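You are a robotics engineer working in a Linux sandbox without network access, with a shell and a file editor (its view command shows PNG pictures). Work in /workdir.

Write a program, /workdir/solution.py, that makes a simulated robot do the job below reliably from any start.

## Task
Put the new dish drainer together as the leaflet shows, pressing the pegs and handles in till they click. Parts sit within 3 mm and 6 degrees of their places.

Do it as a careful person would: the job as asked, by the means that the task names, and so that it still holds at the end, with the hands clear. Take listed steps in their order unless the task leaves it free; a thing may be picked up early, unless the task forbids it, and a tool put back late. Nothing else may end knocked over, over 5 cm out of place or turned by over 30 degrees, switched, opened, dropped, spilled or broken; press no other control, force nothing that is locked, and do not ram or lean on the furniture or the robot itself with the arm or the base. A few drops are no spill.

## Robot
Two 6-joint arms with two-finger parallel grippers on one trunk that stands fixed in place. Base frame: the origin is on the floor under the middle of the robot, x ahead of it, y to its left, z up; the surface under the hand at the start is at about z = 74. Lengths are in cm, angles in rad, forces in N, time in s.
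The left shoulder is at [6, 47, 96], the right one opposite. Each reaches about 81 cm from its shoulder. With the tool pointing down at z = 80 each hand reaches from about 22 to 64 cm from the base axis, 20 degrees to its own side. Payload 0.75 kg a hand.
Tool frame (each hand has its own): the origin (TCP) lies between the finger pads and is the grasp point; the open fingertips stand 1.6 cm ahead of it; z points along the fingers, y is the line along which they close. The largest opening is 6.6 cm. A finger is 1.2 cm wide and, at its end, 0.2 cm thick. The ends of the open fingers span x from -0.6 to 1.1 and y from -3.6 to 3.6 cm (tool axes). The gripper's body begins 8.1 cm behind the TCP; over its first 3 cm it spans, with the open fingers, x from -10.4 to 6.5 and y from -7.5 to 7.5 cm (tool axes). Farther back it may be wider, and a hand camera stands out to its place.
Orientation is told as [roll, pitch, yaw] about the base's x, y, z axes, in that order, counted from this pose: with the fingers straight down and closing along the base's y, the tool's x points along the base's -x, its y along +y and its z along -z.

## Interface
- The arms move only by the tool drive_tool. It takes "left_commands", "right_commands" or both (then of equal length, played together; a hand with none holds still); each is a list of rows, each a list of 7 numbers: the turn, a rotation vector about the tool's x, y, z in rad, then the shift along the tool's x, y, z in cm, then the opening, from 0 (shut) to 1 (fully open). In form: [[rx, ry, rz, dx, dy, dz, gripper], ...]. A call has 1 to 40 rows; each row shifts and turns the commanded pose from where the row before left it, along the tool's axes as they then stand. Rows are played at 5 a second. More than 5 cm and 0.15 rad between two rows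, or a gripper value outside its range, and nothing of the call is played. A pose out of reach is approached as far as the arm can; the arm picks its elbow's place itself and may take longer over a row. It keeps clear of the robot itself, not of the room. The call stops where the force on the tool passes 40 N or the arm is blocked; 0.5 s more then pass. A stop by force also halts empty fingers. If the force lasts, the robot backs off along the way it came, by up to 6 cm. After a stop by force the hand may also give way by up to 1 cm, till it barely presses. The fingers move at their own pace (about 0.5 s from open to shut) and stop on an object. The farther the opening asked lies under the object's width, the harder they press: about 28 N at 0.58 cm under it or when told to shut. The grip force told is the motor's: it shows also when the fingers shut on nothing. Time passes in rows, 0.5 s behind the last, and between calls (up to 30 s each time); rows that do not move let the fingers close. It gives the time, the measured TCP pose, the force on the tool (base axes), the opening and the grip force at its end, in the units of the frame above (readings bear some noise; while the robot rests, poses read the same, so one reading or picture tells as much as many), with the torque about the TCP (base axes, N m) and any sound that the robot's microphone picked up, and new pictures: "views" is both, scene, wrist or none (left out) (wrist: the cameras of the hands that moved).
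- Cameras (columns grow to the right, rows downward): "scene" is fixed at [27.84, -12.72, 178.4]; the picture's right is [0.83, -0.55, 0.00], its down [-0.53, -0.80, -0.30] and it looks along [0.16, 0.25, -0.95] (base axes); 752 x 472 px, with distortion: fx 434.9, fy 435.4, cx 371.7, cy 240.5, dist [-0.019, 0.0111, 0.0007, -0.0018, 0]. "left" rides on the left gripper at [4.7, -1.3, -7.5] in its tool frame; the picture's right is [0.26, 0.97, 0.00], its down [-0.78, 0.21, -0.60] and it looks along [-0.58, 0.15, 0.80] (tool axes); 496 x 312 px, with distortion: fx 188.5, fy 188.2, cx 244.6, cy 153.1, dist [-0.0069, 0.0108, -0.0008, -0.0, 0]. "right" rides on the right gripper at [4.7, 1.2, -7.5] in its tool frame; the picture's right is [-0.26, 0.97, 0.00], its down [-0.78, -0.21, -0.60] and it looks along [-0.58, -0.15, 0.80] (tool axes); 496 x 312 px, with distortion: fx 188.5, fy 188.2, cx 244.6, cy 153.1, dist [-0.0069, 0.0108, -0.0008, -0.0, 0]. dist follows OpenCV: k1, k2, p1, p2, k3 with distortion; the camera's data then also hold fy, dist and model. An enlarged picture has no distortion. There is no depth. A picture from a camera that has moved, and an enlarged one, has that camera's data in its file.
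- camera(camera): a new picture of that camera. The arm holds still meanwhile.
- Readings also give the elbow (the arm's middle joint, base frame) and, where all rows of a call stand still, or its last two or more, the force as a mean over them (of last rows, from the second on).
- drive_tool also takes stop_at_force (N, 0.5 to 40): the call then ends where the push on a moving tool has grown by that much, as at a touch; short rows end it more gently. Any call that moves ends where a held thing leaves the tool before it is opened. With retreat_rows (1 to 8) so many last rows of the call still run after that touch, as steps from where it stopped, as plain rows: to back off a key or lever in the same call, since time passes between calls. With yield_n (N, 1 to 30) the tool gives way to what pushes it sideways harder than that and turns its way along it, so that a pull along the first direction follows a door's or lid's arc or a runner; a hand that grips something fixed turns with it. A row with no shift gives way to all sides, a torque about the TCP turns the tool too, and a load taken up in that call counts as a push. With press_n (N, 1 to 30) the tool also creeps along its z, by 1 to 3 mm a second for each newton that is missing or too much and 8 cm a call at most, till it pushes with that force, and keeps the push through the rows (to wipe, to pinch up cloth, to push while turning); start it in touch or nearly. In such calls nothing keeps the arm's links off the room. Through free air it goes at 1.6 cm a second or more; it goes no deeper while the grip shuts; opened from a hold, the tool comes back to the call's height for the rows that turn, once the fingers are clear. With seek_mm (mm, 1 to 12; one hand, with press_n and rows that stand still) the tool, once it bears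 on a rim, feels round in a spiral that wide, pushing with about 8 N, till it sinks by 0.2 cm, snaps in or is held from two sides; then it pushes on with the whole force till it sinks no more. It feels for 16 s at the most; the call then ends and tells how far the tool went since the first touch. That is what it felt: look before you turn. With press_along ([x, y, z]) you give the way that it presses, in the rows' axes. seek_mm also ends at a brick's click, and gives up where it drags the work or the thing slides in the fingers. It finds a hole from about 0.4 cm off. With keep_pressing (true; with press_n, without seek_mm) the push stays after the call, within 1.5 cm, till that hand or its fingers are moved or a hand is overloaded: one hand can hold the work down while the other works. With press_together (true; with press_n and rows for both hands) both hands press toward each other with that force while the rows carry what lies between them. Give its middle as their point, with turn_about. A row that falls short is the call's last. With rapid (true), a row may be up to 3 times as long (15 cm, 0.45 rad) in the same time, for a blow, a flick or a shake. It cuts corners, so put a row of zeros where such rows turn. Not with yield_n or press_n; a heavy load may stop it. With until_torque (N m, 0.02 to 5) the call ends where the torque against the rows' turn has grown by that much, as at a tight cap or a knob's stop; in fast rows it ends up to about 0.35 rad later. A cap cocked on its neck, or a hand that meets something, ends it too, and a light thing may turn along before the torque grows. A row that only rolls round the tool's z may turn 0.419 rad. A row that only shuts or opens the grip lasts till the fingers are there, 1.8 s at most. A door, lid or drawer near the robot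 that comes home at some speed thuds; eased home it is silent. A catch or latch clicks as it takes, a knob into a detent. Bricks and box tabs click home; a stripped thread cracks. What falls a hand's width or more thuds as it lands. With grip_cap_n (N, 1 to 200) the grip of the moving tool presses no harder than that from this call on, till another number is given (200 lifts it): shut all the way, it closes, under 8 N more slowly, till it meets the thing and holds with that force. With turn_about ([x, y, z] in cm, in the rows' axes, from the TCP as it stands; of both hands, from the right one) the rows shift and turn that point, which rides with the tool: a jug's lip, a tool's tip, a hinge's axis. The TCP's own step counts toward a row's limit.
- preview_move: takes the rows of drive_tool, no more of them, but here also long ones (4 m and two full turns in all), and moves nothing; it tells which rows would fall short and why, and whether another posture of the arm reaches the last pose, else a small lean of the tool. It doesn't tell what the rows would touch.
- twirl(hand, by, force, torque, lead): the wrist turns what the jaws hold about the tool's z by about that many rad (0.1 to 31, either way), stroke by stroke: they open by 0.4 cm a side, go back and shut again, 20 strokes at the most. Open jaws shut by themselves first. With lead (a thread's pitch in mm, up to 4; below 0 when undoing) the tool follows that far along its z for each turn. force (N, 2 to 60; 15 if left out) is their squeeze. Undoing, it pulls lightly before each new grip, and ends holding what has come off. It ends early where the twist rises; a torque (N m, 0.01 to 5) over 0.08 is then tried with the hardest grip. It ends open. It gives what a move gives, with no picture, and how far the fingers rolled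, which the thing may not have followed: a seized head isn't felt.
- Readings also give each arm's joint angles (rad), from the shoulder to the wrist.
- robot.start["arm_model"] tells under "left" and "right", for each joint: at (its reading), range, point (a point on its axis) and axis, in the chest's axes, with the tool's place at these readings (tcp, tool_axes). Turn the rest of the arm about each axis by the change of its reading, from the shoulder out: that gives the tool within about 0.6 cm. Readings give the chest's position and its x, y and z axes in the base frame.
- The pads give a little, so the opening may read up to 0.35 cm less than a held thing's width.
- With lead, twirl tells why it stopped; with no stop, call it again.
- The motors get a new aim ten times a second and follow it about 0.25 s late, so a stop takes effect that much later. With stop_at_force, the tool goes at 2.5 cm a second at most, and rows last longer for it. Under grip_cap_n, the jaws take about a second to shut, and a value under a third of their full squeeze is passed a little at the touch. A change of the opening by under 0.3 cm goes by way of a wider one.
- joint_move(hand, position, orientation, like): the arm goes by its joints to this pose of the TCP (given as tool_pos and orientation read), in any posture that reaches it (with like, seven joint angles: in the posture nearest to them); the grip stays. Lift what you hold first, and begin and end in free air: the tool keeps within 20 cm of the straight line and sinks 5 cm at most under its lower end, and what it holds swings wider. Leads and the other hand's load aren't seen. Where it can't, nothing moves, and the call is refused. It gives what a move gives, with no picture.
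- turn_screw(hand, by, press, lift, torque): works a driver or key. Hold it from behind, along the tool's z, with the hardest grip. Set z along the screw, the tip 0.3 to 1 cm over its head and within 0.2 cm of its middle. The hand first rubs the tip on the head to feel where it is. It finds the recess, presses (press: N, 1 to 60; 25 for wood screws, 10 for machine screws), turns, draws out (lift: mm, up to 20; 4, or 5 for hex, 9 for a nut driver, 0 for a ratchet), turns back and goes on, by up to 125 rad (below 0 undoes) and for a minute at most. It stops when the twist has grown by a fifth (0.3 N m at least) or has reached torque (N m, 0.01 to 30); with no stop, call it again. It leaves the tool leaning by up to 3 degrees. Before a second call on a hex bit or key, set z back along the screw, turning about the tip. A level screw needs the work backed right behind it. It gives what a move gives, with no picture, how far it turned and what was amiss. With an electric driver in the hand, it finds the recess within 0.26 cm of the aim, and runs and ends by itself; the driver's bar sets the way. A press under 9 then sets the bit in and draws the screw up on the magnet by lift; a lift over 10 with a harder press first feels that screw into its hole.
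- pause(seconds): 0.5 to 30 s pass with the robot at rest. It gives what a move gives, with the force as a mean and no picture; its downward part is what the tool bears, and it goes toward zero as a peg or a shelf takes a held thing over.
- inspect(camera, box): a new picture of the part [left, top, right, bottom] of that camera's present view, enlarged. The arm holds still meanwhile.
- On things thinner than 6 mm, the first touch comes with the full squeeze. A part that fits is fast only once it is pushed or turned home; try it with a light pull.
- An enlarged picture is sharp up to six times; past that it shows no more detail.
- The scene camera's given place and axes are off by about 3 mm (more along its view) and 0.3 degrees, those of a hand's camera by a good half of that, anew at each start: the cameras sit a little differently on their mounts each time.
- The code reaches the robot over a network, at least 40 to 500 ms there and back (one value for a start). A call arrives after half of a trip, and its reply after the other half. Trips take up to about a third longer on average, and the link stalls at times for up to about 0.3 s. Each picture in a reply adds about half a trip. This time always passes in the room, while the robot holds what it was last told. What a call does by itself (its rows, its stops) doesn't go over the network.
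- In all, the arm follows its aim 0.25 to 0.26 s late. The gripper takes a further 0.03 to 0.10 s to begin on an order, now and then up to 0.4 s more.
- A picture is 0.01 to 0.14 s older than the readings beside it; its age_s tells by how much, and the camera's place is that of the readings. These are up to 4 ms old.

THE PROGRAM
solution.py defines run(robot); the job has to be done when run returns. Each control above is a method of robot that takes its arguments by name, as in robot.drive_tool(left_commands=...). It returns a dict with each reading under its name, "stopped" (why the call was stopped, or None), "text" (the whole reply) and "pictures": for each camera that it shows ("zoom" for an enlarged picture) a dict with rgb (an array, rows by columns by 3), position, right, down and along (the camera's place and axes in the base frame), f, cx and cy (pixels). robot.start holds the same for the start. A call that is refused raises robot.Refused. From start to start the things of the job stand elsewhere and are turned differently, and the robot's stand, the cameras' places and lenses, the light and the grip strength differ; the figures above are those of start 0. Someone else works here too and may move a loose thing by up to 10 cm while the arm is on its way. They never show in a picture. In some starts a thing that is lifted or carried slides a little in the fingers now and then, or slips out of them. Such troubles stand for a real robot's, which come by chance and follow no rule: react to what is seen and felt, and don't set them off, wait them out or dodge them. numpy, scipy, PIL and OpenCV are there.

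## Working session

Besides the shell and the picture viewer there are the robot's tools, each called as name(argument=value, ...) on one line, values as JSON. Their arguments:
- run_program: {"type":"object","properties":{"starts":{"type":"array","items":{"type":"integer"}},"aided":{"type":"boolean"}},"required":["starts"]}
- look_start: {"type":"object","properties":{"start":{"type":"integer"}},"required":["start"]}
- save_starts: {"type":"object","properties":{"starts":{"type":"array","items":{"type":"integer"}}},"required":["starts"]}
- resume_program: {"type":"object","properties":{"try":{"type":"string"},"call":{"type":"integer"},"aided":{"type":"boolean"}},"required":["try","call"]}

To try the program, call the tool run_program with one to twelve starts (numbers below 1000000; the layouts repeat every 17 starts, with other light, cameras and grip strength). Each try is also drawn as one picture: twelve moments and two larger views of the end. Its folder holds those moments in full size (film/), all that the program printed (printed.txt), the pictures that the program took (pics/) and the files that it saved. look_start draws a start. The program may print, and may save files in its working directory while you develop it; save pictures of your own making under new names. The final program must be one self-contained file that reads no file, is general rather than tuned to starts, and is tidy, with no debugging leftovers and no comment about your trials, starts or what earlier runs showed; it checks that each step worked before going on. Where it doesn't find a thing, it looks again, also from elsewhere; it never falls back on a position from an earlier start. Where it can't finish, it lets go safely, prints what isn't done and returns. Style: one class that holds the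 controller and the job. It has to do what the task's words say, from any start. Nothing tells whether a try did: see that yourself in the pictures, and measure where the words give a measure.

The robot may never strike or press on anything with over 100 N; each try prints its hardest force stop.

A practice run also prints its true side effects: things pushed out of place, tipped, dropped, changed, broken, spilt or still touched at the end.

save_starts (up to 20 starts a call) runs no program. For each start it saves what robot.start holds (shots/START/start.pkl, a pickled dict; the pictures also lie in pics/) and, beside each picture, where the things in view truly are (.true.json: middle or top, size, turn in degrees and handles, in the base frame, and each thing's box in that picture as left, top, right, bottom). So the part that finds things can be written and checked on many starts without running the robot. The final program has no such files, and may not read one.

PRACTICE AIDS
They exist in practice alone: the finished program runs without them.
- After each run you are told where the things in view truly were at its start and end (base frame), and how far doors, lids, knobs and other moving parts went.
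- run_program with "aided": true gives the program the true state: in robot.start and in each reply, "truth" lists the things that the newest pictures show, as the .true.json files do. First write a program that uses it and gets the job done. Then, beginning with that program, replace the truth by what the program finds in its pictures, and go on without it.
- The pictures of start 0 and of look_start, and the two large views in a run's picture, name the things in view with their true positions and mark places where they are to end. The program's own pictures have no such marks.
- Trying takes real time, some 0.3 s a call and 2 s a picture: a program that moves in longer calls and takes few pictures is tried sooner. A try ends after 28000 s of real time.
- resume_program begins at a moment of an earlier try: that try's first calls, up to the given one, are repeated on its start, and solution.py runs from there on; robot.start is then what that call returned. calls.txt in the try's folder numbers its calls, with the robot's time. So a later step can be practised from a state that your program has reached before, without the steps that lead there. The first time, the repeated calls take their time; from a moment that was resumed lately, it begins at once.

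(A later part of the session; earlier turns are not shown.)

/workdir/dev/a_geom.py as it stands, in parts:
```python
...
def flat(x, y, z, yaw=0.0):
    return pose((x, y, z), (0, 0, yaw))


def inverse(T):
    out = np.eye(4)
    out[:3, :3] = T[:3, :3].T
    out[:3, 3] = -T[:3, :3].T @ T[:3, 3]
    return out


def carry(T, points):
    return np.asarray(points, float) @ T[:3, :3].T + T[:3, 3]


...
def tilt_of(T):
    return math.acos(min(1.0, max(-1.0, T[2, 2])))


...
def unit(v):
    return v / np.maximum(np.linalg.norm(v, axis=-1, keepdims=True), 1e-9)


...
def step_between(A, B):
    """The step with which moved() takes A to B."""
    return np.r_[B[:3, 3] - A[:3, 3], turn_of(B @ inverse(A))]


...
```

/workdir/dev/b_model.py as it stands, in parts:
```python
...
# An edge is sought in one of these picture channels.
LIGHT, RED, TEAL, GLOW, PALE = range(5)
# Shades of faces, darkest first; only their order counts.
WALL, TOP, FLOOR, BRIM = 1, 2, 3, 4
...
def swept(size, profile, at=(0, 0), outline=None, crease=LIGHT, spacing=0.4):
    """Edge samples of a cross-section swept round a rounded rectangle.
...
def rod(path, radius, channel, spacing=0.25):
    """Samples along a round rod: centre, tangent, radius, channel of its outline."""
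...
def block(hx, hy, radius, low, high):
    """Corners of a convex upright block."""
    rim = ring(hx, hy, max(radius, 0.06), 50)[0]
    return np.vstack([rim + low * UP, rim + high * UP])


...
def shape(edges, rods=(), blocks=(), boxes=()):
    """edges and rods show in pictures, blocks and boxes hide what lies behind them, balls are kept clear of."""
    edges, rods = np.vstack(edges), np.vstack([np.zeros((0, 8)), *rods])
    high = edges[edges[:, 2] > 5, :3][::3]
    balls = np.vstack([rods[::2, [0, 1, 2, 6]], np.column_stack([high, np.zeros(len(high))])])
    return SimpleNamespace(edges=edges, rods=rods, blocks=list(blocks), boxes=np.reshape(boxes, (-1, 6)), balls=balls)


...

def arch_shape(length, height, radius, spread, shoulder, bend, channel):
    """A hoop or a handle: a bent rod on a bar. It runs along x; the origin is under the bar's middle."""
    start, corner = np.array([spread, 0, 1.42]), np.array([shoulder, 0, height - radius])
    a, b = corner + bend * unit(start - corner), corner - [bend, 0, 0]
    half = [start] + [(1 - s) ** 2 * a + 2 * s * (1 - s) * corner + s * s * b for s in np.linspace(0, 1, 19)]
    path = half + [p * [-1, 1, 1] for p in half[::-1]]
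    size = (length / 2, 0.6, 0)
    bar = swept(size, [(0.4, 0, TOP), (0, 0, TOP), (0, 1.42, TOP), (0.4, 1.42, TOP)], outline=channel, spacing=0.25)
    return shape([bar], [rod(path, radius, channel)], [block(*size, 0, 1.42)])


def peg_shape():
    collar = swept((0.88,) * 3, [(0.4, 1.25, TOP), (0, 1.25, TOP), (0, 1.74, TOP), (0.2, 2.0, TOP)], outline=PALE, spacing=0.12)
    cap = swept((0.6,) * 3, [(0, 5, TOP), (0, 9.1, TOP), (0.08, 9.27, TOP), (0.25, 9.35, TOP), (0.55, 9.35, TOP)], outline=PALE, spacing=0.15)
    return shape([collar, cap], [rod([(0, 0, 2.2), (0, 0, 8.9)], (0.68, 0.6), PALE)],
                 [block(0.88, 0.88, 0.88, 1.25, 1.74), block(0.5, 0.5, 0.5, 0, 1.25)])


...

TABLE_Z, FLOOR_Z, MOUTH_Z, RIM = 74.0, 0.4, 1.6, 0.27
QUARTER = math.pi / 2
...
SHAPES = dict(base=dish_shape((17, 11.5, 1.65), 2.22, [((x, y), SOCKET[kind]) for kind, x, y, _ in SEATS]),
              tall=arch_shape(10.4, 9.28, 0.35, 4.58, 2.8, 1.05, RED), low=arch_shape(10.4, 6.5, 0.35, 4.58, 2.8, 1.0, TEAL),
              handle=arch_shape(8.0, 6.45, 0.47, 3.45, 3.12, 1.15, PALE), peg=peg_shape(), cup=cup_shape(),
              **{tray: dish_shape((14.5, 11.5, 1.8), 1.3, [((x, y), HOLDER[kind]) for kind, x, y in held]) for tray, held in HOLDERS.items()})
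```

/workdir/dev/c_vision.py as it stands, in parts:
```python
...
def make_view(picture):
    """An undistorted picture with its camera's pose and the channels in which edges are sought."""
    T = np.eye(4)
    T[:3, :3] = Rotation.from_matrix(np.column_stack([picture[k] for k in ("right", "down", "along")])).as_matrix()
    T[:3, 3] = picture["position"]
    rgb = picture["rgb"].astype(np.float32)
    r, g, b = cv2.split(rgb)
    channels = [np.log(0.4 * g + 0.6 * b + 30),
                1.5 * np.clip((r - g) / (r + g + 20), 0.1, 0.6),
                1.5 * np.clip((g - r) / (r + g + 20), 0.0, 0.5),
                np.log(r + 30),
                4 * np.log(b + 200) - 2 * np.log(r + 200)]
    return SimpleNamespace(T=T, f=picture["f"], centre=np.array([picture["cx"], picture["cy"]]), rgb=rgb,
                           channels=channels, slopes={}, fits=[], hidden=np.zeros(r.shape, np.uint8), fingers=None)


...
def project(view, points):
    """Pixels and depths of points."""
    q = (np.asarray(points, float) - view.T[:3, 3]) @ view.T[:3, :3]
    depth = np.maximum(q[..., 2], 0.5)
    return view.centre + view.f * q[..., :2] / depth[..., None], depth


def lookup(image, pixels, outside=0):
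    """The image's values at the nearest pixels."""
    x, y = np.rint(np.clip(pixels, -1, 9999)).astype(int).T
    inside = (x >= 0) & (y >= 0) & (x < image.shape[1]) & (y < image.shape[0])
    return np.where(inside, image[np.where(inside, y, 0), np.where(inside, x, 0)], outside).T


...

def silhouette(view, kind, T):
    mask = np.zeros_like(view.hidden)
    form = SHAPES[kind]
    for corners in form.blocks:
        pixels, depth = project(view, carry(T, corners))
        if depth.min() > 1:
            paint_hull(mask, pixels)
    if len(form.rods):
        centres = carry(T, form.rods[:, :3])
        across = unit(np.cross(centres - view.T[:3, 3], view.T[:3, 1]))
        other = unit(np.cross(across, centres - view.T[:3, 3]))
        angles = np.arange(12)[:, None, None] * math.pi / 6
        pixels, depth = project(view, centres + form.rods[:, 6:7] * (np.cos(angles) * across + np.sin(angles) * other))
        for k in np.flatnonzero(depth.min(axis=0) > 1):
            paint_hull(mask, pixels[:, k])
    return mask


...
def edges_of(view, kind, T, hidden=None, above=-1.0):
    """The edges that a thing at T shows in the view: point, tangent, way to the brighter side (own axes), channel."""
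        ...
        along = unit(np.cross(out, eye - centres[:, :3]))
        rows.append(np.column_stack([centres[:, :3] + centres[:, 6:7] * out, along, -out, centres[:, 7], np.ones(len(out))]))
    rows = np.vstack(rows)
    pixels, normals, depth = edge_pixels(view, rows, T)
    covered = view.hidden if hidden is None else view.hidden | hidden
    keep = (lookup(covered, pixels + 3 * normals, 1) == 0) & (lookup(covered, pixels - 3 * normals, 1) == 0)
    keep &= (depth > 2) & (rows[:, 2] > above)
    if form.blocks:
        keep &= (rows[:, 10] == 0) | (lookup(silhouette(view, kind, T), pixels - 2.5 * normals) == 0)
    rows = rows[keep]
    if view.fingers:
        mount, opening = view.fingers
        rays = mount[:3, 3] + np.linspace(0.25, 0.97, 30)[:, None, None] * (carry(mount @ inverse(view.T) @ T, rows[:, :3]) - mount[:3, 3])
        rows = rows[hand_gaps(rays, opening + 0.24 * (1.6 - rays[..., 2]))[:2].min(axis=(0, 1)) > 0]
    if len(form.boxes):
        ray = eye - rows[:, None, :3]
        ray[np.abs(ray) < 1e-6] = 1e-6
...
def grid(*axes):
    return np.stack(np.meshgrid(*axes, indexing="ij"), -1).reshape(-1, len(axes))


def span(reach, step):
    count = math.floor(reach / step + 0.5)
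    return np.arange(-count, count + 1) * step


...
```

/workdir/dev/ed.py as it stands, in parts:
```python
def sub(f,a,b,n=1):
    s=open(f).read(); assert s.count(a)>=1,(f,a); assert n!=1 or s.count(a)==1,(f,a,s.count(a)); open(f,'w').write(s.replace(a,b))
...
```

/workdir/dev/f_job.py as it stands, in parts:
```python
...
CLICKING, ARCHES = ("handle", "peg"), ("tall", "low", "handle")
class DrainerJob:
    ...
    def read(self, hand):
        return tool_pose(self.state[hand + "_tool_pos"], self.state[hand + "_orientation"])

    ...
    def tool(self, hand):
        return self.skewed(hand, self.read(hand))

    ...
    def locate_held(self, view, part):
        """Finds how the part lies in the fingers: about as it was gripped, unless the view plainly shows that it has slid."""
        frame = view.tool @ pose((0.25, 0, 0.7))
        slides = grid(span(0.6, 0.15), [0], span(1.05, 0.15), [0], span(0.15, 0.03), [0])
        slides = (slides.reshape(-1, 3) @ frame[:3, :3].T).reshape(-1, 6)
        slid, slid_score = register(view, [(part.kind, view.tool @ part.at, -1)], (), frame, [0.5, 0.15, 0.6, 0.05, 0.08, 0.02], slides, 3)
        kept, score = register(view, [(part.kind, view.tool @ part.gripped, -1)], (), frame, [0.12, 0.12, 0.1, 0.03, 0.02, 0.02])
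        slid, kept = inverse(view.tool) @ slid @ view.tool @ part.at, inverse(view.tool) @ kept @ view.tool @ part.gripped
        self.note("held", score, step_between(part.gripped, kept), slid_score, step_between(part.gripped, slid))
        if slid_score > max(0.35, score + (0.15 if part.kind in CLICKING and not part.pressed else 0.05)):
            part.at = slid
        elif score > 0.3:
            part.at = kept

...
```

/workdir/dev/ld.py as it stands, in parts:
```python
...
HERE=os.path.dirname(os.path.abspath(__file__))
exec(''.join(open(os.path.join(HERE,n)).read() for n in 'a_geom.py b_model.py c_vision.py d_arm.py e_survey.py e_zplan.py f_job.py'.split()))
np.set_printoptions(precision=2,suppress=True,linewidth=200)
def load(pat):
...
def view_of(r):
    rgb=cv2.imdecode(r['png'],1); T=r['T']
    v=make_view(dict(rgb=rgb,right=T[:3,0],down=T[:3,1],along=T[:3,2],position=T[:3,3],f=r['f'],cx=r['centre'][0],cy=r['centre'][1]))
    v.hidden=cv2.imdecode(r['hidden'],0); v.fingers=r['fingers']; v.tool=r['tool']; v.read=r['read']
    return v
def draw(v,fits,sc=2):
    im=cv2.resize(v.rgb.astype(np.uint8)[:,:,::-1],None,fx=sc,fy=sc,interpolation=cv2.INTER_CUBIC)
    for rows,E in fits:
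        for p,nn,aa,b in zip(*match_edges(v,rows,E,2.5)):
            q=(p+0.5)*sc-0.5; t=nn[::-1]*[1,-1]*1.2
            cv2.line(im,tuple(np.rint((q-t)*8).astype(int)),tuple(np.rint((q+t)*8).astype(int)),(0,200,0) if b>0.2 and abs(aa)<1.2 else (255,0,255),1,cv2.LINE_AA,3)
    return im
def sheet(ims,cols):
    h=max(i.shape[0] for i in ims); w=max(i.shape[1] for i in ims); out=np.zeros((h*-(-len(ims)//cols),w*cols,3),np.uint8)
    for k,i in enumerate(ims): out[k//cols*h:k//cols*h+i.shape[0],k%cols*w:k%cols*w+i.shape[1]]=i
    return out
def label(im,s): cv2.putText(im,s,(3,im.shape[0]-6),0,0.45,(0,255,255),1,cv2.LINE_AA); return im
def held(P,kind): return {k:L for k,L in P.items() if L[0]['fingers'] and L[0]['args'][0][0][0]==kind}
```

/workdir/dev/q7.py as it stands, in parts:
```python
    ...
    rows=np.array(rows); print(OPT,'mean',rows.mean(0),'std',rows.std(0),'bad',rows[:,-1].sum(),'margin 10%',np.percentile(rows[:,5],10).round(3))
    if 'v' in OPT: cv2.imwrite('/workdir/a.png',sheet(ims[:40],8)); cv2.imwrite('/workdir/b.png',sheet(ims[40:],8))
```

```bash
cd /workdir; cp -r dev dev_bak4; cd dev; cat ed.py; cat > e1.py <<'EOF'
from ed import *
sub('b_model.py','LIGHT, RED, TEAL, GLOW, PALE = range(5)','LIGHT, RED, TEAL, GLOW, PALE, WARM = range(6)')
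s=open('b_model.py').read()
a=s.index('def arch_shape'); b=s.index('def peg_shape')
s=s[:a]+'''def arch(spread, shoulder, height, radius, bend, channel):
    """The bent rod of a hoop or a handle. It runs along x and stands on a bar, under whose middle the origin lies."""
    start, corner = np.array([spread, 0, BAR_Z]), np.array([shoulder, 0, height - radius])
    a, b = corner + bend * unit(start - corner), corner - [bend, 0, 0]
    half = [start] + [(1 - s) ** 2 * a + 2 * s * (1 - s) * corner + s * s * b for s in np.linspace(0, 1, 19)]
    return rod(half + [p * [-1, 1, 1] for p in half[::-1]], radius, channel)


def hoop_shape(height, bend, channel):
    bar = swept((5.2, 0.6, 0), [(0.4, 0, TOP), (0, 0, TOP), (0, BAR_Z, TOP), (0.4, BAR_Z, TOP)], outline=channel, spacing=0.25)
    return shape([bar], [arch(4.58, 2.8, height, 0.35, bend, channel)], [block(5.2, 0.6, 0, 0, BAR_Z)])


def handle_shape():
    """The hand sees a handle end-on, so the ends of its bar are sampled most densely."""
    profile = [(0.4, 0, WALL), (0, 0, WALL), (0, BAR_Z, TOP), (0.4, BAR_Z, TOP)]
    bar = np.vstack([swept((4.0, 0.63, 0), profile[k:k + 3], outline=channel, spacing=0.08) for k, channel in enumerate((WARM, LIGHT))])
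    bar = bar[(np.abs(bar[:, 0]) > 3.1) | (np.arange(len(bar)) % 2 == 0)]
    return shape([bar], [arch(3.3, 3.3, 6.38, 0.49, 1.42, PALE)], [block(4.0, 0.63, 0, 0, BAR_Z)])


'''+s[b:]
s=s.replace('TABLE_Z, FLOOR_Z, MOUTH_Z, RIM = 74.0, 0.4, 1.6, 0.27','TABLE_Z, FLOOR_Z, MOUTH_Z, BAR_Z, RIM = 74.0, 0.4, 1.6, 1.42, 0.27')
s=s.replace('''tall=arch_shape(10.4, 9.28, 0.35, 4.58, 2.8, 1.05, RED), low=arch_shape(10.4, 6.5, 0.35, 4.58, 2.8, 1.0, TEAL),
              handle=arch_shape(8.0, 6.45, 0.47, 3.45, 3.12, 1.15, PALE), peg=''','''tall=hoop_shape(9.28, 1.05, RED), low=hoop_shape(6.5, 1.0, TEAL), handle=handle_shape(), peg=''')
open('b_model.py','w').write(s)
sub('c_vision.py','''4 * np.log(b + 200) - 2 * np.log(r + 200)]''','''4 * np.log(b + 200) - 2 * np.log(r + 200),
                2 * np.log(r + 30) - 1.2 * np.log(b + 30)]''')
sub('c_vision.py','def silhouette(view, kind, T):','def silhouette(view, kind, T, whole=True):\n    """The pixels that the thing covers, or its rods alone."""')
sub('c_vision.py','    for corners in form.blocks:\n        pixels, depth','    for corners in form.blocks * whole:\n        pixels, depth')
sub('c_vision.py','lookup(silhouette(view, kind, T), pixels - 2.5','lookup(silhouette(view, kind, T, kind != "handle"), pixels - 2.5')
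sub('f_job.py','''        slides = grid(span(0.6, 0.15), [0], span(1.05, 0.15), [0], span(0.15, 0.03), [0])
''','''        swings = part.kind in ARCHES
        slides = grid(span(0.6, 0.15), [0], span(1.05, 0.175), span(0.06 * swings, 0.03), span(0.15 + 0.09 * swings, 0.03), [0])
''')
sub('f_job.py','[0.5, 0.15, 0.6, 0.05, 0.08, 0.02], slides, 3)','[0.5, 0.15, 0.6, 0.06, 0.12, 0.02], slides, 3)')
sub('f_job.py','(0.15 if part.kind in CLICKING and not part.pressed else 0.05)','(0.15 if part.kind == "peg" and not part.pressed else 0.05)')
EOF
python e1.py; cat > q10.py <<'EOF'
from ld import *
import sys
P=load(sys.argv[1]); kind=sys.argv[2]; H=held(P,kind)
def truth_of(L,T):
    r=L[-1]; E=r['out'][0]; B=r['args'][0][0][1]; W=inverse(E)@T
    tr=r['truth']; b=[t for t in tr if t['name']=='drainer base'][0]; TB=flat(*b['centre'][:2],74,np.radians(b['yaw']))
    W=TB@inverse(B)@W
    t=min([t for t in tr if kind in t['name']],key=lambda t:np.linalg.norm(np.array(t['centre'][:2])-W[:2,3]))
    c=carry(W,(0,0,t['size'][2]/2))
    S=TB@flat(0,0,0,QUARTER)
    if (S[:3,0]@W[:3,0])<0: S=S@flat(0,0,0,np.pi)
    rel=step_between(np.eye(4),inverse(S)@W)
    return (c-t['centre'])@S[:3,:3],np.degrees(rel[3:]),np.degrees(tilt_of(W)),t['tilt']
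class J(DrainerJob):
    def __init__(s): pass
    def note(s,*a,**k): s.last=a
j=J(); part=None; rows=[]
for k,L in H.items():
    v=view_of(L[0]); G=inverse(v.tool)@L[1]['args'][0][0][1]
    if part is None or np.abs(G-part.gripped).max()>1e-6: part=SimpleNamespace(kind=kind,at=G,gripped=G,pressed=False)
    j.locate_held(v,part)
    if L[-1]['args'][0][0][0]!='base': continue
    d,ang,tilt,tt=truth_of(L,v.tool@part.at); bad=abs(d[2]+0.2)>0.2 or abs(tilt-tt)>2.4 or abs(d[0])>0.33
    rows.append([*d,tilt-tt,bad])
    if bad or len(sys.argv)>3: print(k[0][-2:],k[1],'%.2f %.2f'%(j.last[1],j.last[3]),d,ang,'tilt %.1f true %d'%(tilt,tt),j.last[2],j.last[4],'BAD'*int(bad))
rows=np.array(rows); print(rows.mean(0),rows.std(0),np.median(rows,0))
EOF
python q10.py '/workdir/runs/027*' handle & python q10.py '/workdir/runs/027*' peg > o2.txt; wait; cat o2.txt
```

```text
def sub(f,a,b,n=1):
    s=open(f).read(); assert s.count(a)>=1,(f,a); assert n!=1 or s.count(a)==1,(f,a,s.count(a)); open(f,'w').write(s.replace(a,b))
def between(f,a,b,new):
    s=open(f).read(); i=s.index(a); j=s.index(b,i) if b else len(s); open(f,'w').write(s[:i]+new+s[j:])
40 23 0.83 0.82 [-0.4   0.04 -0.02] [-0.57 -0.6  -1.35] tilt 0.8 true 2 [ 0.05  0.06  0.04  0.01  0.   -0.  ] [-0.13  0.05  0.26  0.01 -0.06 -0.01] BAD
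48 108 0.60 0.63 [0.12 0.04 0.04] [-0.72 -0.57 -0.56] tilt 0.9 true 2 [-0.02 -0.08  0.   -0.02 -0.    0.01] [-0.02 -0.09  0.14 -0.02  0.    0.01] BAD
48 115 0.67 0.68 [ 0.12 -0.06  0.07] [-1.33 -0.98  0.55] tilt 1.7 true 2 [-0.03  0.07 -0.01 -0.04 -0.01  0.  ] [-0.02 -0.1   0.18 -0.02  0.01  0.01] BAD
[-0.    0.01 -0.14 -0.01  0.04] [0.13 0.04 0.06 0.57 0.2 ] [ 0.03  0.01 -0.14 -0.06  0.  ]
48 167 0.37 0.54 [-0.07  0.18  0.02] [ -1.87  -1.36 -31.48] tilt 2.3 true 2 [-0.06 -0.16 -0.03  0.01 -0.   -0.  ] [-0.05 -0.12 -0.24 -0.01 -0.02 -0.  ] BAD
50 140 0.54 0.59 [ 0.03 -0.03 -0.41] [  0.75   2.79 -30.09] tilt 2.9 true 3 [-0.05 -0.23  0.01  0.01 -0.01 -0.  ] [ 0.01 -0.22 -0.   -0.    0.05  0.  ] BAD
50 142 0.52 0.60 [ 0.1   0.09 -0.46] [ -0.18  -0.13 -30.2 ] tilt 0.2 true 0 [-0.04 -0.24  0.01  0.01 -0.01 -0.  ] [ 0.02 -0.22 -0.09  0.    0.03 -0.  ] BAD
[ 0.04  0.02 -0.18 -0.01  0.1 ] [0.1  0.09 0.11 0.78 0.3 ] [ 0.04  0.05 -0.16 -0.19  0.  ]
```

```bash
cd /workdir; cat dev/st2.py; python dev/st2.py 'runs/017*'; cat dev/seg.py; cat dev/lg.sh; ls runs | tail -30
```

```text
import re,sys,glob,numpy as np,collections
np.set_printoptions(precision=2,suppress=True,linewidth=200)
D=collections.defaultdict(list)
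def v6(l): 
    m=re.search(r'\[([^\[\]]*?)\|(.*?)\]',l); return np.array((m[1]+m[2]).split(),float)
for f in sorted(sum([glob.glob(a+'/log.txt') for a in sys.argv[1:]],[])):
    cur=None; ns=0
    for l in open(f):
        w=l.split()
        if len(w)<2: continue
        if w[1]=='FIT': cur=dict(kind=w[2][1:],pts=set(),att=0,f=f,t=w[0],tilt=0); D[cur['kind']].append(cur)
        if cur is None: continue
        if w[1]=='over': cur['att']+=1; cur.setdefault('over',v6(l))
        if w[1]=='down': cur.setdefault('down',v6(l))
        if w[1]=='touch': cur['pts'].add((cur['att'],l[l.index('['):l.index(']')]))
        m=re.search(r'tilt (\d+)',l)
        if m and w[1] in('touch','push'): cur['tilt']=max(cur['tilt'],int(m[1]))
        if w[1]=='push': cur['F']=int(w[2])
        if w[1]=='CHECK': cur['end']=int(m[1]) if m else -1
for k,L in D.items():
    L=[c for c in L if 'down' in c]
    o=np.array([c['over'][:3] for c in L]); d=np.array([c['down'][:3] for c in L])
    print(k,len(L),'over rms',np.sqrt((o[:,:2]**2).mean(0)),'z',o[:,2].mean().round(2),o[:,2].std().round(2),'down rms',np.sqrt((d[:,:2]**2).mean(0)),'max',np.abs(d[:,:2]).max(0))
    print('   points',[len(c['pts']) for c in L]); print('   attempts',[c['att'] for c in L if c['att']>1],'maxtilt',[c['tilt'] for c in L]); print('   end tilt',[c.get('end') for c in L])
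    if k in('peg','handle'): print('   F',[c.get('F',0) for c in L])
tall 30 over rms [0.06 0.06] z 1.71 0.09 down rms [0.06 0.09] max [0.17 0.25]
   points [1, 1, 1, 1, 1, 2, 1, 1, 2, 1, 1, 1, 1, 1, 1, 1, 1, 1, 1, 1, 1, 1, 1, 1, 1, 1, 1, 1, 1, 1]
   attempts [] maxtilt [1, 1, 1, 1, 2, 1, 1, 0, 2, 1, 1, 0, 0, 2, 1, 1, 1, 1, 1, 1, 0, 1, 1, 1, 1, 0, 1, 1, 1, 1]
   end tilt [0, 0, 0, 0, 0, 0, 0, 0, 0, 0, 0, 0, 0, 0, 0, 0, 0, 0, 0, 0, 0, 0, 0, 0, 0, 0, 0, 0, 0, 0]
low 30 over rms [0.08 0.08] z 1.73 0.11 down rms [0.08 0.12] max [0.23 0.38]
   points [1, 1, 2, 1, 1, 1, 1, 1, 2, 1, 1, 6, 1, 1, 1, 1, 1, 1, 2, 1, 1, 1, 1, 1, 1, 1, 2, 1, 1, 1]
   attempts [] maxtilt [1, 2, 3, 4, 3, 1, 1, 1, 1, 1, 3, 3, 2, 3, 3, 1, 3, 1, 2, 3, 1, 1, 0, 0, 1, 2, 3, 1, 1, 2]
   end tilt [0, 0, 0, 0, 0, 0, 0, 0, 0, 0, 0, 0, 0, 0, 0, 0, 0, 0, 0, 0, 0, 0, 0, 0, 0, 0, 0, 0, 0, 0]
cup 20 over rms [0.07 0.07] z 1.77 0.09 down rms [0.13 0.14] max [0.22 0.28]
   points [5, 4, 4, 1, 1, 1, 3, 1, 2, 1, 1, 1, 2, 1, 1, 1, 4, 1, 1, 1]
   attempts [] maxtilt [1, 1, 2, 1, 1, 0, 1, 0, 1, 1, 1, 2, 1, 1, 1, 1, 2, 1, 1, 1]
   end tilt [0, 0, 0, 0, 0, 0, 0, 0, 0, 0, 0, 0, 0, 0, 0, 0, 0, 0, 0, 0]
handle 18 over rms [0.11 0.1 ] z 1.68 0.19 down rms [0.13 0.09] max [0.42 0.18]
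   points [1, 1, 1, 39, 75, 1, 1, 2, 1, 1, 1, 1, 2, 1, 1, 1, 1, 44]
   attempts [3, 5, 9] maxtilt [1, 2, 2, 11, 15, 1, 2, 4, 3, 3, 1, 1, 4, 2, 1, 2, 3, 45]
   end tilt [0, 0, 0, None, None, 0, 0, 0, 0, 0, 0, 0, 0, 0, 0, 0, 0, None]
   F [9, 6, 6, 18, 18, 6, 6, 9, 6, 6, 6, 9, 12, 6, 9, 9, 9, 8]
peg 24 over rms [0.07 0.07] z 1.65 0.09 down rms [0.1 0.1] max [0.22 0.29]
   points [1, 1, 1, 1, 1, 1, 1, 1, 1, 1, 1, 1, 1, 1, 1, 1, 1, 1, 1, 1, 1, 1, 1, 1]
   attempts [] maxtilt [4, 3, 3, 6, 1, 3, 4, 2, 2, 1, 1, 1, 1, 1, 2, 2, 3, 5, 1, 3, 1, 2, 1, 1]
   end tilt [4, 3, 3, 5, 0, 3, 3, 2, 2, 2, 1, 1, 1, 1, 1, 1, 2, 5, 0, 2, 1, 2, 1, 1]
   F [9, 9, 9, 12, 9, 12, 9, 12, 9, 9, 9, 9, 9, 9, 12, 12, 12, 12, 9, 9, 12, 12, 9, 9]
import sys,re,glob
# seg.py kind pattern [max lines]
for f in sorted(glob.glob(sys.argv[2]+'/log.txt')):
    on=False;n=0
    for l in open(f):
        if ' FIT ' in l: on=('('+sys.argv[1]) in l; n=0
        if on and re.search(sys.argv[4] if len(sys.argv)>4 else r'FIT|over|down|touch|push|seated|RESULT|CHECK|TROUBLE|TEXT',l):
            n+=1
            if n<=int(sys.argv[3]): print((f.split('/')[1][4:]+' ' if n==1 else '  ')+re.sub(r' +',' ',re.sub(r' base \[.*?\] [-0-9.]*|TRUE ','',l.strip())))
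# lg.sh run from to [pattern to drop]
awk -F'[/ ]' -v a=$2 -v b=$3 '{if ($1 ~ /^[0-9]+$/) t=$1; if (t>=a && t<=b) print}' /workdir/runs/$1/log.txt | grep -v -e "${4:-settle}" | sed 's/ base \[.*\] [-0-9.]*//; s/  */ /g' | cut -c1-${W:-170}
017_start42
017_start44
017_start45
017_start46
017_start48
017_start49
017_start50
018_start46
019_start46
020_start35
021_start37
021_start48
021_start49
021_start50
022_start37
023_start37
024_start37
024_start48
024_start50
025_start37
025_start50
026_start37
027_start37
027_start40
027_start42
027_start48
027_start50
027_start52
027_start54
027_start56
```

```bash
cd /workdir; grep -H TROUBLE runs/0*/log.txt | sed 's/runs\///; s/\/log.txt:/ /' | awk '{r=$1; $1="";$2="";$3=""; k=r" "$0; c[k]++} END{for(k in c) print k, c[k]}' | sort | cut -c1-150; grep -h TEXT runs/0*/log.txt | sed 's/[0-9.-]\+/N/g' | sort | uniq -c | sort -rn | head -20 | cut -c1-220; grep -c " grip " runs/0*/log.txt | awk -F: '{s+=$2; n+=($2>0)} END{print s, n}'
```

```text
016_start0    the cup does not go in 1
016_start0    the cup is not where it was 1
016_start13    the cup is not where it was 1
016_start2    the base is not where it was 1
016_start4    a cup is not in sight 2
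016_start4    the cup is not where it was 1
016_start5    the base is not where it was 1
017_start37    the handle is not in the fingers 6
017_start38    no place for the base brings its seats within reach 6
017_start40    the handle does not go in 1
017_start40    the handle is not in the fingers 5
017_start41    no place for the base brings its seats within reach 6
017_start46    no place for the base brings its seats within reach 5
017_start46    the left arm was stopped: stopped in row 2 (left hand): the force on the tool passed its limit at 41 N (the readings are from after the
017_start48    the cup is not where it was 1
017_start50    the fingers missed the handle 1
017_start50    the handle does not go in 2
017_start50    the handle is not in its holder 3
027_start52    no place for the base brings its seats within reach 6
027_start54    not in sight: cup 5
027_start54    the cup is not where it was 1
027_start56    no place for the base brings its seats within reach 6
     58    TEXT heard: snap
     12    TEXT stops so far: N, the hardest at N N
      5    TEXT heard: pop
      1    TEXT stops so far: N, the hardest at N N / stopped in row N (left hand): the force on the tool passed its limit at N N (the readings are from after the stop); the commanded pose is now the measured one
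214 24
```

```bash
cd /workdir; python - <<'EOF'
import re,glob,numpy as np
for f in sorted(glob.glob('runs/0*/log.txt')):
    kind=None;seen=False;n=0
    for l in open(f):
        w=l.split()
        if len(w)>2 and w[1] in('FIT','ASIDE'): kind=w[2][1:] if w[1]=='FIT' else 'cup'; first=True; n+=1
        if len(w)>2 and w[1]=='held' and kind and first:
            first=False
            m=re.findall(r'\[([^\[\]]*?)\|(.*?)\]',l)
            if len(m)==2:
                s0=float(w[2]); s1=float(re.search(r'\] ([0-9.]+) \[',l)[1]); v=np.array((m[1][0]+m[1][1]).split(),float)
                if s1>s0+0.15: print(f.split('/')[1],n,w[0],kind,s0,s1,v)
EOF
```

```text
017_start35 8 480/207 cup 0.36 0.71 [-0.05 -0.08  0.73  0.2  -1.    0.  ]
017_start42 6 413/168 low 0.6 0.77 [-0.08 -0.01  0.37 -0.1   0.1   1.5 ]
017_start46 6 380/161 low 0.58 0.85 [-0.09  0.2   0.48 -2.1  -0.2   0.2 ]
017_start46 7 442/188 cup 0.41 0.68 [ 0.35 -0.07  0.28 -0.    2.9   0.1 ]
017_start48 9 414/198 cup 0.37 0.72 [ 0.34 -0.27  0.22  0.3   1.1   0.3 ]
017_start48 10 457/220 cup 0.41 0.75 [ 0.14 -0.17  0.48 -0.4   0.2   0.6 ]
017_start48 14 698/338 peg 0.47 0.72 [ 0.01 -0.1  -0.4  -0.5  -2.    0.  ]
017_start50 9 484/230 handle 0.58 0.75 [ 0.46 -0.04 -0.41 -0.    1.7   0.4 ]
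017_start50 10 585/267 handle 0.41 0.64 [-0.06  0.01 -0.42 -1.9   0.3   0.4 ]
027_start42 2 252/87 handle 0.47 0.81 [ 0.49 -0.14  0.85  1.3   2.5  -0.6 ]
027_start48 5 379/167 peg 0.37 0.54 [-0.05 -0.12 -0.24 -0.5  -1.1  -0.  ]
```

```bash
cd /workdir; python - <<'EOF'
import re,glob,numpy as np,collections
np.set_printoptions(precision=2,suppress=True,linewidth=200)
D=collections.defaultdict(list)
for f in sorted(glob.glob('runs/017*/log.txt')+glob.glob('runs/027*/log.txt')):
    for l in open(f):
        w=l.split()
        if len(w)>2 and w[1]=='CHECK':
            m=re.search(r'\[([^\[\]]*?)\|(.*?)\]',l); D[w[2]].append([float(w[3]),*np.array((m[1]+m[2]).split(),float)])
for k,L in D.items():
    L=np.array(L); print(k,len(L),'\n min',L.min(0),'\n med',np.median(L,0),'\n max',L.max(0))
EOF
grep -n "hand peg_tray\| part \| FIT" runs/027_start50/log.txt | cut -c1-140; grep -h "hand peg_tray" runs/017*/log.txt | awk '{print $4}' | sort -n | awk '{a[NR]=$1} END{print NR,a[1],a[int(NR*0.1)],a[int(NR/2)],a[NR]}'
```

```text
tall 30 
 min [ 0.86 -0.11 -0.14 -0.14 -1.   -2.6  -0.4 ] 
 med [ 0.91 -0.04 -0.09  0.11 -0.6  -0.1  -0.1 ] 
 max [ 0.97  0.01  0.01  0.24 -0.1   0.5   0.3 ]
low 30 
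 min [ 0.71 -0.07 -0.16 -0.4  -1.5  -2.1  -0.4 ] 
 med [ 0.91 -0.01 -0.08 -0.01 -0.9   0.    0.  ] 
 max [0.96 0.07 0.06 0.28 0.9  1.4  0.8 ]
cup 20 
 min [ 0.72 -0.2  -0.16 -0.15 -1.2  -0.8  -0.7 ] 
 med [ 0.79  0.01  0.06 -0.11  0.05  0.2   0.1 ] 
 max [ 0.89  0.1   0.12 -0.03  1.    1.3   0.8 ]
handle 23 
 min [ 0.67 -0.08 -0.11 -0.21 -1.2  -2.1  -0.8 ] 
 med [ 0.8  -0.03  0.01 -0.03  0.1  -0.6   0.1 ] 
 max [0.96 0.02 0.03 1.14 1.   1.1  1.  ]
peg 33 
 min [ 0.45 -0.11 -0.04 -0.13 -2.3  -4.3   0.  ] 
 med [ 0.73 -0.02  0.    0.02  0.1   0.1   0.  ] 
 max [0.89 0.02 0.06 0.31 2.7  5.2  0.  ]
8:11/5 FIT (handle 15.20 0 1.57) right 0.53 0.36 
9:30/7 hand peg_tray 0.65 [-0.10 -0.44 0.25 | 1.7 -0.4 -2.9] #1
10:33/9 hand peg_tray 0.62 [-0.10 -0.51 0.30 | 2.0 -0.1 -3.1] #2
11:33/9 part 0.79 [0.01 0.04 0.00 | 0.4 -0.1 -0.0] 
61:138/56 FIT (handle -15.20 0 1.57) right 0.38 0.36 
62:153/58 hand peg_tray 0.69 [0.03 -0.43 0.22 | 1.5 -0.1 -2.9] #12
63:156/60 hand peg_tray 0.60 [-0.03 -0.50 0.34 | 1.7 0.4 -3.2] #13
64:156/60 part 0.77 [0.00 0.01 0.00 | 0.2 -0.1 -0.0] 
104:214/90 FIT (peg -10.80 -7.20 0) right 0.06 0.00 
105:220/92 hand peg_tray 0.71 [-0.13 -0.23 0.16 | 1.2 -0.7 -2.9] #23
106:222/94 hand peg_tray 0.71 [-0.14 -0.26 0.18 | 1.1 -0.7 -2.9] #24
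107:222/94 part 0.77 [-0.02 -0.02 0.00 | -0.1 0.4 0.0] 
133:265/116 FIT (peg -3.60 -7.20 0) right 0.12 0.20 
134:270/118 hand peg_tray 0.58 [-0.23 -0.27 0.22 | 1.5 -0.7 -2.8] #30
135:273/120 hand peg_tray 0.58 [-0.22 -0.28 0.18 | 1.4 -0.7 -2.8] #31
136:273/120 part 0.70 [-0.02 -0.01 0.00 | -0.2 0.6 0.0] 
177:338/155 FIT (peg 3.60 -7.20 0) right 0.32 0.20 
178:342/157 hand peg_tray 0.62 [-0.22 -0.22 0.21 | 1.4 -0.8 -2.7] #39
179:345/159 hand peg_tray 0.61 [-0.24 -0.23 0.19 | 1.4 -0.8 -2.7] #40
180:345/159 part 0.74 [-0.01 -0.00 0.00 | -0.3 0.5 0.0] 
95 0.39 0.55 0.66 0.81
```

```bash
cd /workdir; grep -H "CHECK handle" runs/017*/log.txt runs/027*/log.txt | awk '$7>0.3' | cut -c1-200; sed -n '133,200p' runs/027_start50/log.txt | grep -v settle | sed 's/ base \[.*\] [-0-9.]*//; s/  */ /g' | cut -c1-150
```

```text
runs/017_start44/log.txt:556/277 CHECK handle 0.75 [-0.08 -0.11 1.14 | -1.2 1.1 -0.2] TRUE d [ 0.03 -0.  ] z 0.0 yaw 0 tilt 0 base [36.1, 2.2] -89.0 #67
runs/017_start46/log.txt:560/246 CHECK handle 0.77 [-0.08 -0.11 0.77 | -0.9 0.6 -0.2] TRUE d [ 0.   -0.02] z 0.0 yaw 0 tilt 0 base [33.7, 4.6] -87.0 #65
265/116 FIT (peg -3.60 -7.20 0) right 0.12 0.20 
270/118 hand peg_tray 0.58 [-0.23 -0.27 0.22 | 1.5 -0.7 -2.8] #30
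273/120 hand peg_tray 0.58 [-0.22 -0.28 0.18 | 1.4 -0.7 -2.8] #31
273/120 part 0.70 [-0.02 -0.01 0.00 | -0.2 0.6 0.0] 
282/124 grip 1.19 21.20 
288/127 held 0.48 [-0.03 -0.08 -0.02 | 0.0 -0.1 0.0] 0.61 [-0.20 -0.09 0.45 | -0.4 -3.9 0.0] 
288/127 hand base 0.57 [-0.07 0.20 0.13 | 1.5 -0.5 -2.8] #32
292/129 held 0.40 [-0.01 -0.10 -0.00 | 0.1 -0.1 -0.0] 0.56 [-0.17 -0.13 0.53 | -0.2 -3.1 0.0] 
292/129 hand base 0.62 [-0.12 0.16 0.05 | 1.5 -0.9 -3.1] #33
292/129 seen 0 [0.21 -0.37 2.23 | 0.3 -3.4 -0.7] TRUE d [-0.19 -0.51] z 3.0 yaw -1 tilt 1 
297/132 held 0.40 [-0.02 -0.12 0.00 | 0.2 -0.2 -0.0] 0.58 [-0.20 -0.16 0.59 | -0.0 -3.2 0.0] 
297/132 hand base 0.68 [-0.09 0.15 0.08 | 1.5 -0.7 -3.1] #34
297/132 over 0 [0.04 -0.06 1.51 | -0.5 0.2 0.1] TRUE d [-0.04 -0.08] z 2.3 yaw 0 tilt 3 
300/133 down [0.07 0.01 0.92 | 0.2 -0.2 0.2] TRUE d [-0.04 -0.08] z 1.7 yaw 0 tilt 2 
302/134 touch [0. 0.] [-0.17 -0.13 0.66 | -0.1 0.4 0.3] TRUE d [-0.25 -0.15] z 1.4 yaw 0 tilt 3 
304/135 push 6 [-0.10 -0.05 0.51 | 0.0 0.1 0.1] TRUE d [-0.25 -0.15] z 1.3 yaw 0 tilt 3 
305/136 push 9 [-0.09 -0.03 0.50 | 0.1 0.1 -0.1] TRUE d [-0.18 -0.08] z 1.3 yaw 0 tilt 4 
307/137 push 12 [-0.18 -0.04 0.31 | 0.1 0.2 -0.1] TRUE d [-0.25 -0.15] z 1.3 yaw 0 tilt 3 
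311/140 held 0.54 [-0.05 -0.23 0.01 | 0.5 -0.4 -0.0] 0.58 [0.00 -0.21 -0.20 | 0.1 1.0 -0.0] 
311/140 hand base 0.68 [-0.08 0.16 0.09 | 1.5 -0.6 -3.1] #35
311/140 seen 1 [-0.32 0.08 3.10 | 0.1 2.9 0.0] TRUE d [-0.18 0.06] z 3.5 yaw 0 tilt 3 
314/142 held 0.52 [-0.04 -0.24 0.01 | 0.6 -0.3 -0.0] 0.59 [0.02 -0.22 -0.11 | 0.2 1.7 -0.0] 
314/142 hand base 0.65 [-0.09 0.18 0.07 | 1.4 -0.8 -3.2] #36
314/142 over 1 [0.05 -0.08 1.65 | -0.1 -0.1 -0.1] TRUE d [-0.04 -0.23] z 2.1 yaw 0 tilt 0 
316/143 down [0.06 -0.01 1.03 | 0.1 -0.3 -0.2] TRUE d [-0.04 -0.08] z 1.4 yaw 0 tilt 1 
318/144 touch [0. 0.] [-0.16 -0.04 0.75 | 0.0 0.2 0.0] TRUE d [-0.25 -0.15] z 1.2 yaw 0 tilt 1 
320/145 touch [0. 0.] [-0.08 -0.04 0.51 | 0.1 0.1 -0.1] TRUE d [-0.11 -0.15] z 0.9 yaw 0 tilt 2 
322/146 push 6 [-0.23 -0.04 0.10 | 0.1 0.3 0.0] TRUE d [-0.25 -0.15] z 0.5 yaw 1 tilt 3 
 TEXT heard: snap
324/147 push 9 [-0.29 -0.01 -0.35 | 0.2 0.5 -0.1] TRUE d [-0.25 -0.15] z 0.1 yaw 1 tilt 3 
326/148 eased [-0.03 0.02 -0.35 | 0.0 -0.2 -0.1] TRUE d [-0.04 -0.08] z 0.1 yaw 1 tilt 1 
327/149 eased [-0.05 0.02 -0.35 | 0.0 -0.0 -0.1] TRUE d [-0.04 -0.08] z 0.1 yaw 1 tilt 1 
330/150 leant [0.16 0.04 -0.36 | -0.1 0.1 -0.1] TRUE d [ 0.04 -0.01] z 0.1 yaw 1 tilt 1
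332/151 leant [0.40 0.06 -0.41 | 0.1 0.4 -0.1] TRUE d [ 0.25 -0.09] z 0.1 yaw 1 tilt 3
334/152 leant [0.70 0.05 -0.37 | 0.0 0.1 -0.1] TRUE d [ 0.46 -0.02] z 0.1 yaw 1 tilt 5
334/152 RESULT peg 1 
338/155 hand base 0.59 [-0.10 0.13 0.12 | 1.6 -0.4 -3.0] #37
338/155 CHECK peg 0.72 [-0.10 -0.00 0.11 | -0.0 5.2 -0.0] TRUE d [ 0.39 -0.09] z 0.1 yaw 1 tilt 5 #38
338/155 FIT (peg 3.60 -7.20 0) right 0.32 0.20 
342/157 hand peg_tray 0.62 [-0.22 -0.22 0.21 | 1.4 -0.8 -2.7] #39
345/159 hand peg_tray 0.61 [-0.24 -0.23 0.19 | 1.4 -0.8 -2.7] #40
345/159 part 0.74 [-0.01 -0.00 0.00 | -0.3 0.5 0.0] 
352/162 grip 1.18 20.90 
358/165 held 0.66 [0.08 -0.10 -0.03 | -0.6 0.4 0.1] 0.66 [0.09 -0.07 -0.26 | -0.7 -0.9 0.0] 
358/165 hand base 0.58 [-0.24 0.11 0.14 | 1.6 -0.5 -2.6] #41
362/167 held 0.58 [0.09 -0.12 -0.02 | -0.5 0.4 0.1] 0.64 [0.10 -0.11 0.03 | -0.7 1.4 0.1] 
362/167 hand base 0.54 [-0.25 0.06 0.12 | 1.6 -0.6 -3.0] #42
362/167 seen 0 [-0.43 -0.22 2.09 | -0.4 1.0 -0.1] TRUE d [-0.35 -0.27] z 2.3 yaw 0 tilt 0 
367/170 held 0.47 [0.09 -0.15 -0.02 | 0.6 0.5 -0.0] 0.63 [0.10 -0.13 0.03 | -0.5 1.2 0.1] 
367/170 hand base 0.57 [-0.22 0.02 0.14 | 1.7 -0.3 -3.0] #43
367/170 over 0 [-0.01 0.04 1.39 | 0.1 1.1 0.0] TRUE d [0.01 0.08] z 1.6 yaw 0 tilt 1 
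370/171 down [0.06 -0.05 0.67 | 0.0 0.0 0.1] TRUE d [-0.07 0.01] z 0.9 yaw 0 tilt 1 
371/172 touch [0. 0.] [-0.04 -0.05 0.51 | 0.0 -0.1 0.1] TRUE d [-0.21 0.01] z 0.7 yaw 0 tilt 2 
373/173 push 6 [-0.16 -0.01 0.30 | -0.0 0.3 0.2] TRUE d [-0.28 0.08] z 0.5 yaw 1 tilt 3 
 TEXT heard: snap
375/174 push 9 [-0.29 0.00 -0.15 | 0.1 0.7 0.0] TRUE d [-0.28 0.08] z 0.1 yaw 0 tilt 4 
377/175 eased [-0.02 0.02 -0.15 | 0.0 0.0 0.2] TRUE d [-0.21 0.01] z 0.1 yaw 0 tilt 2 
379/176 eased [-0.01 0.00 -0.15 | -0.1 -0.1 0.2] TRUE d [-0.21 0.01] z 0.1 yaw 0 tilt 2 
```

```bash
cd /workdir/dev; cat > q11.py <<'EOF'
from ld import *
P=load('/workdir/runs/027*'); H=held(P,'peg'); print(len(H),[ (k[0][-2:],k[1]) for k in H])
keys=list(H); keys=[('027_start50',129),('027_start50',167),('027_start48',167),keys[1],keys[8],keys[12]]
ims=[]
for k in keys:
    r=H[k][1]; v=view_of(r); T=r['out'][0]@r['args'][0][0][1]
    rows=edges_of(v,'peg',T); x,y=project(v,carry(T,(0,0,4)))[0]*4
    im=draw(v,[(rows,T)],4); y0=int(np.clip(y-450,0,1248-900)); im=im[y0:y0+900,int(x)-250:int(x)+250]
    ims.append(label(im.copy(),str(k)+' %.2f %d'%(r['out'][1],len(rows))))
cv2.imwrite('/workdir/a.png',sheet(ims,3))
EOF
python q11.py
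```

```text
29 [('37', 121), ('37', 123), ('37', 126), ('37', 146), ('37', 148), ('37', 153), ('37', 178), ('37', 180), ('37', 182), ('48', 144), ('48', 146), ('48', 148), ('48', 167), ('48', 169), ('48', 174), ('48', 197), ('48', 199), ('48', 203), ('50', 100), ('50', 102), ('50', 107), ('50', 127), ('50', 129), ('50', 132), ('50', 140), ('50', 142), ('50', 165), ('50', 167), ('50', 170)]
```

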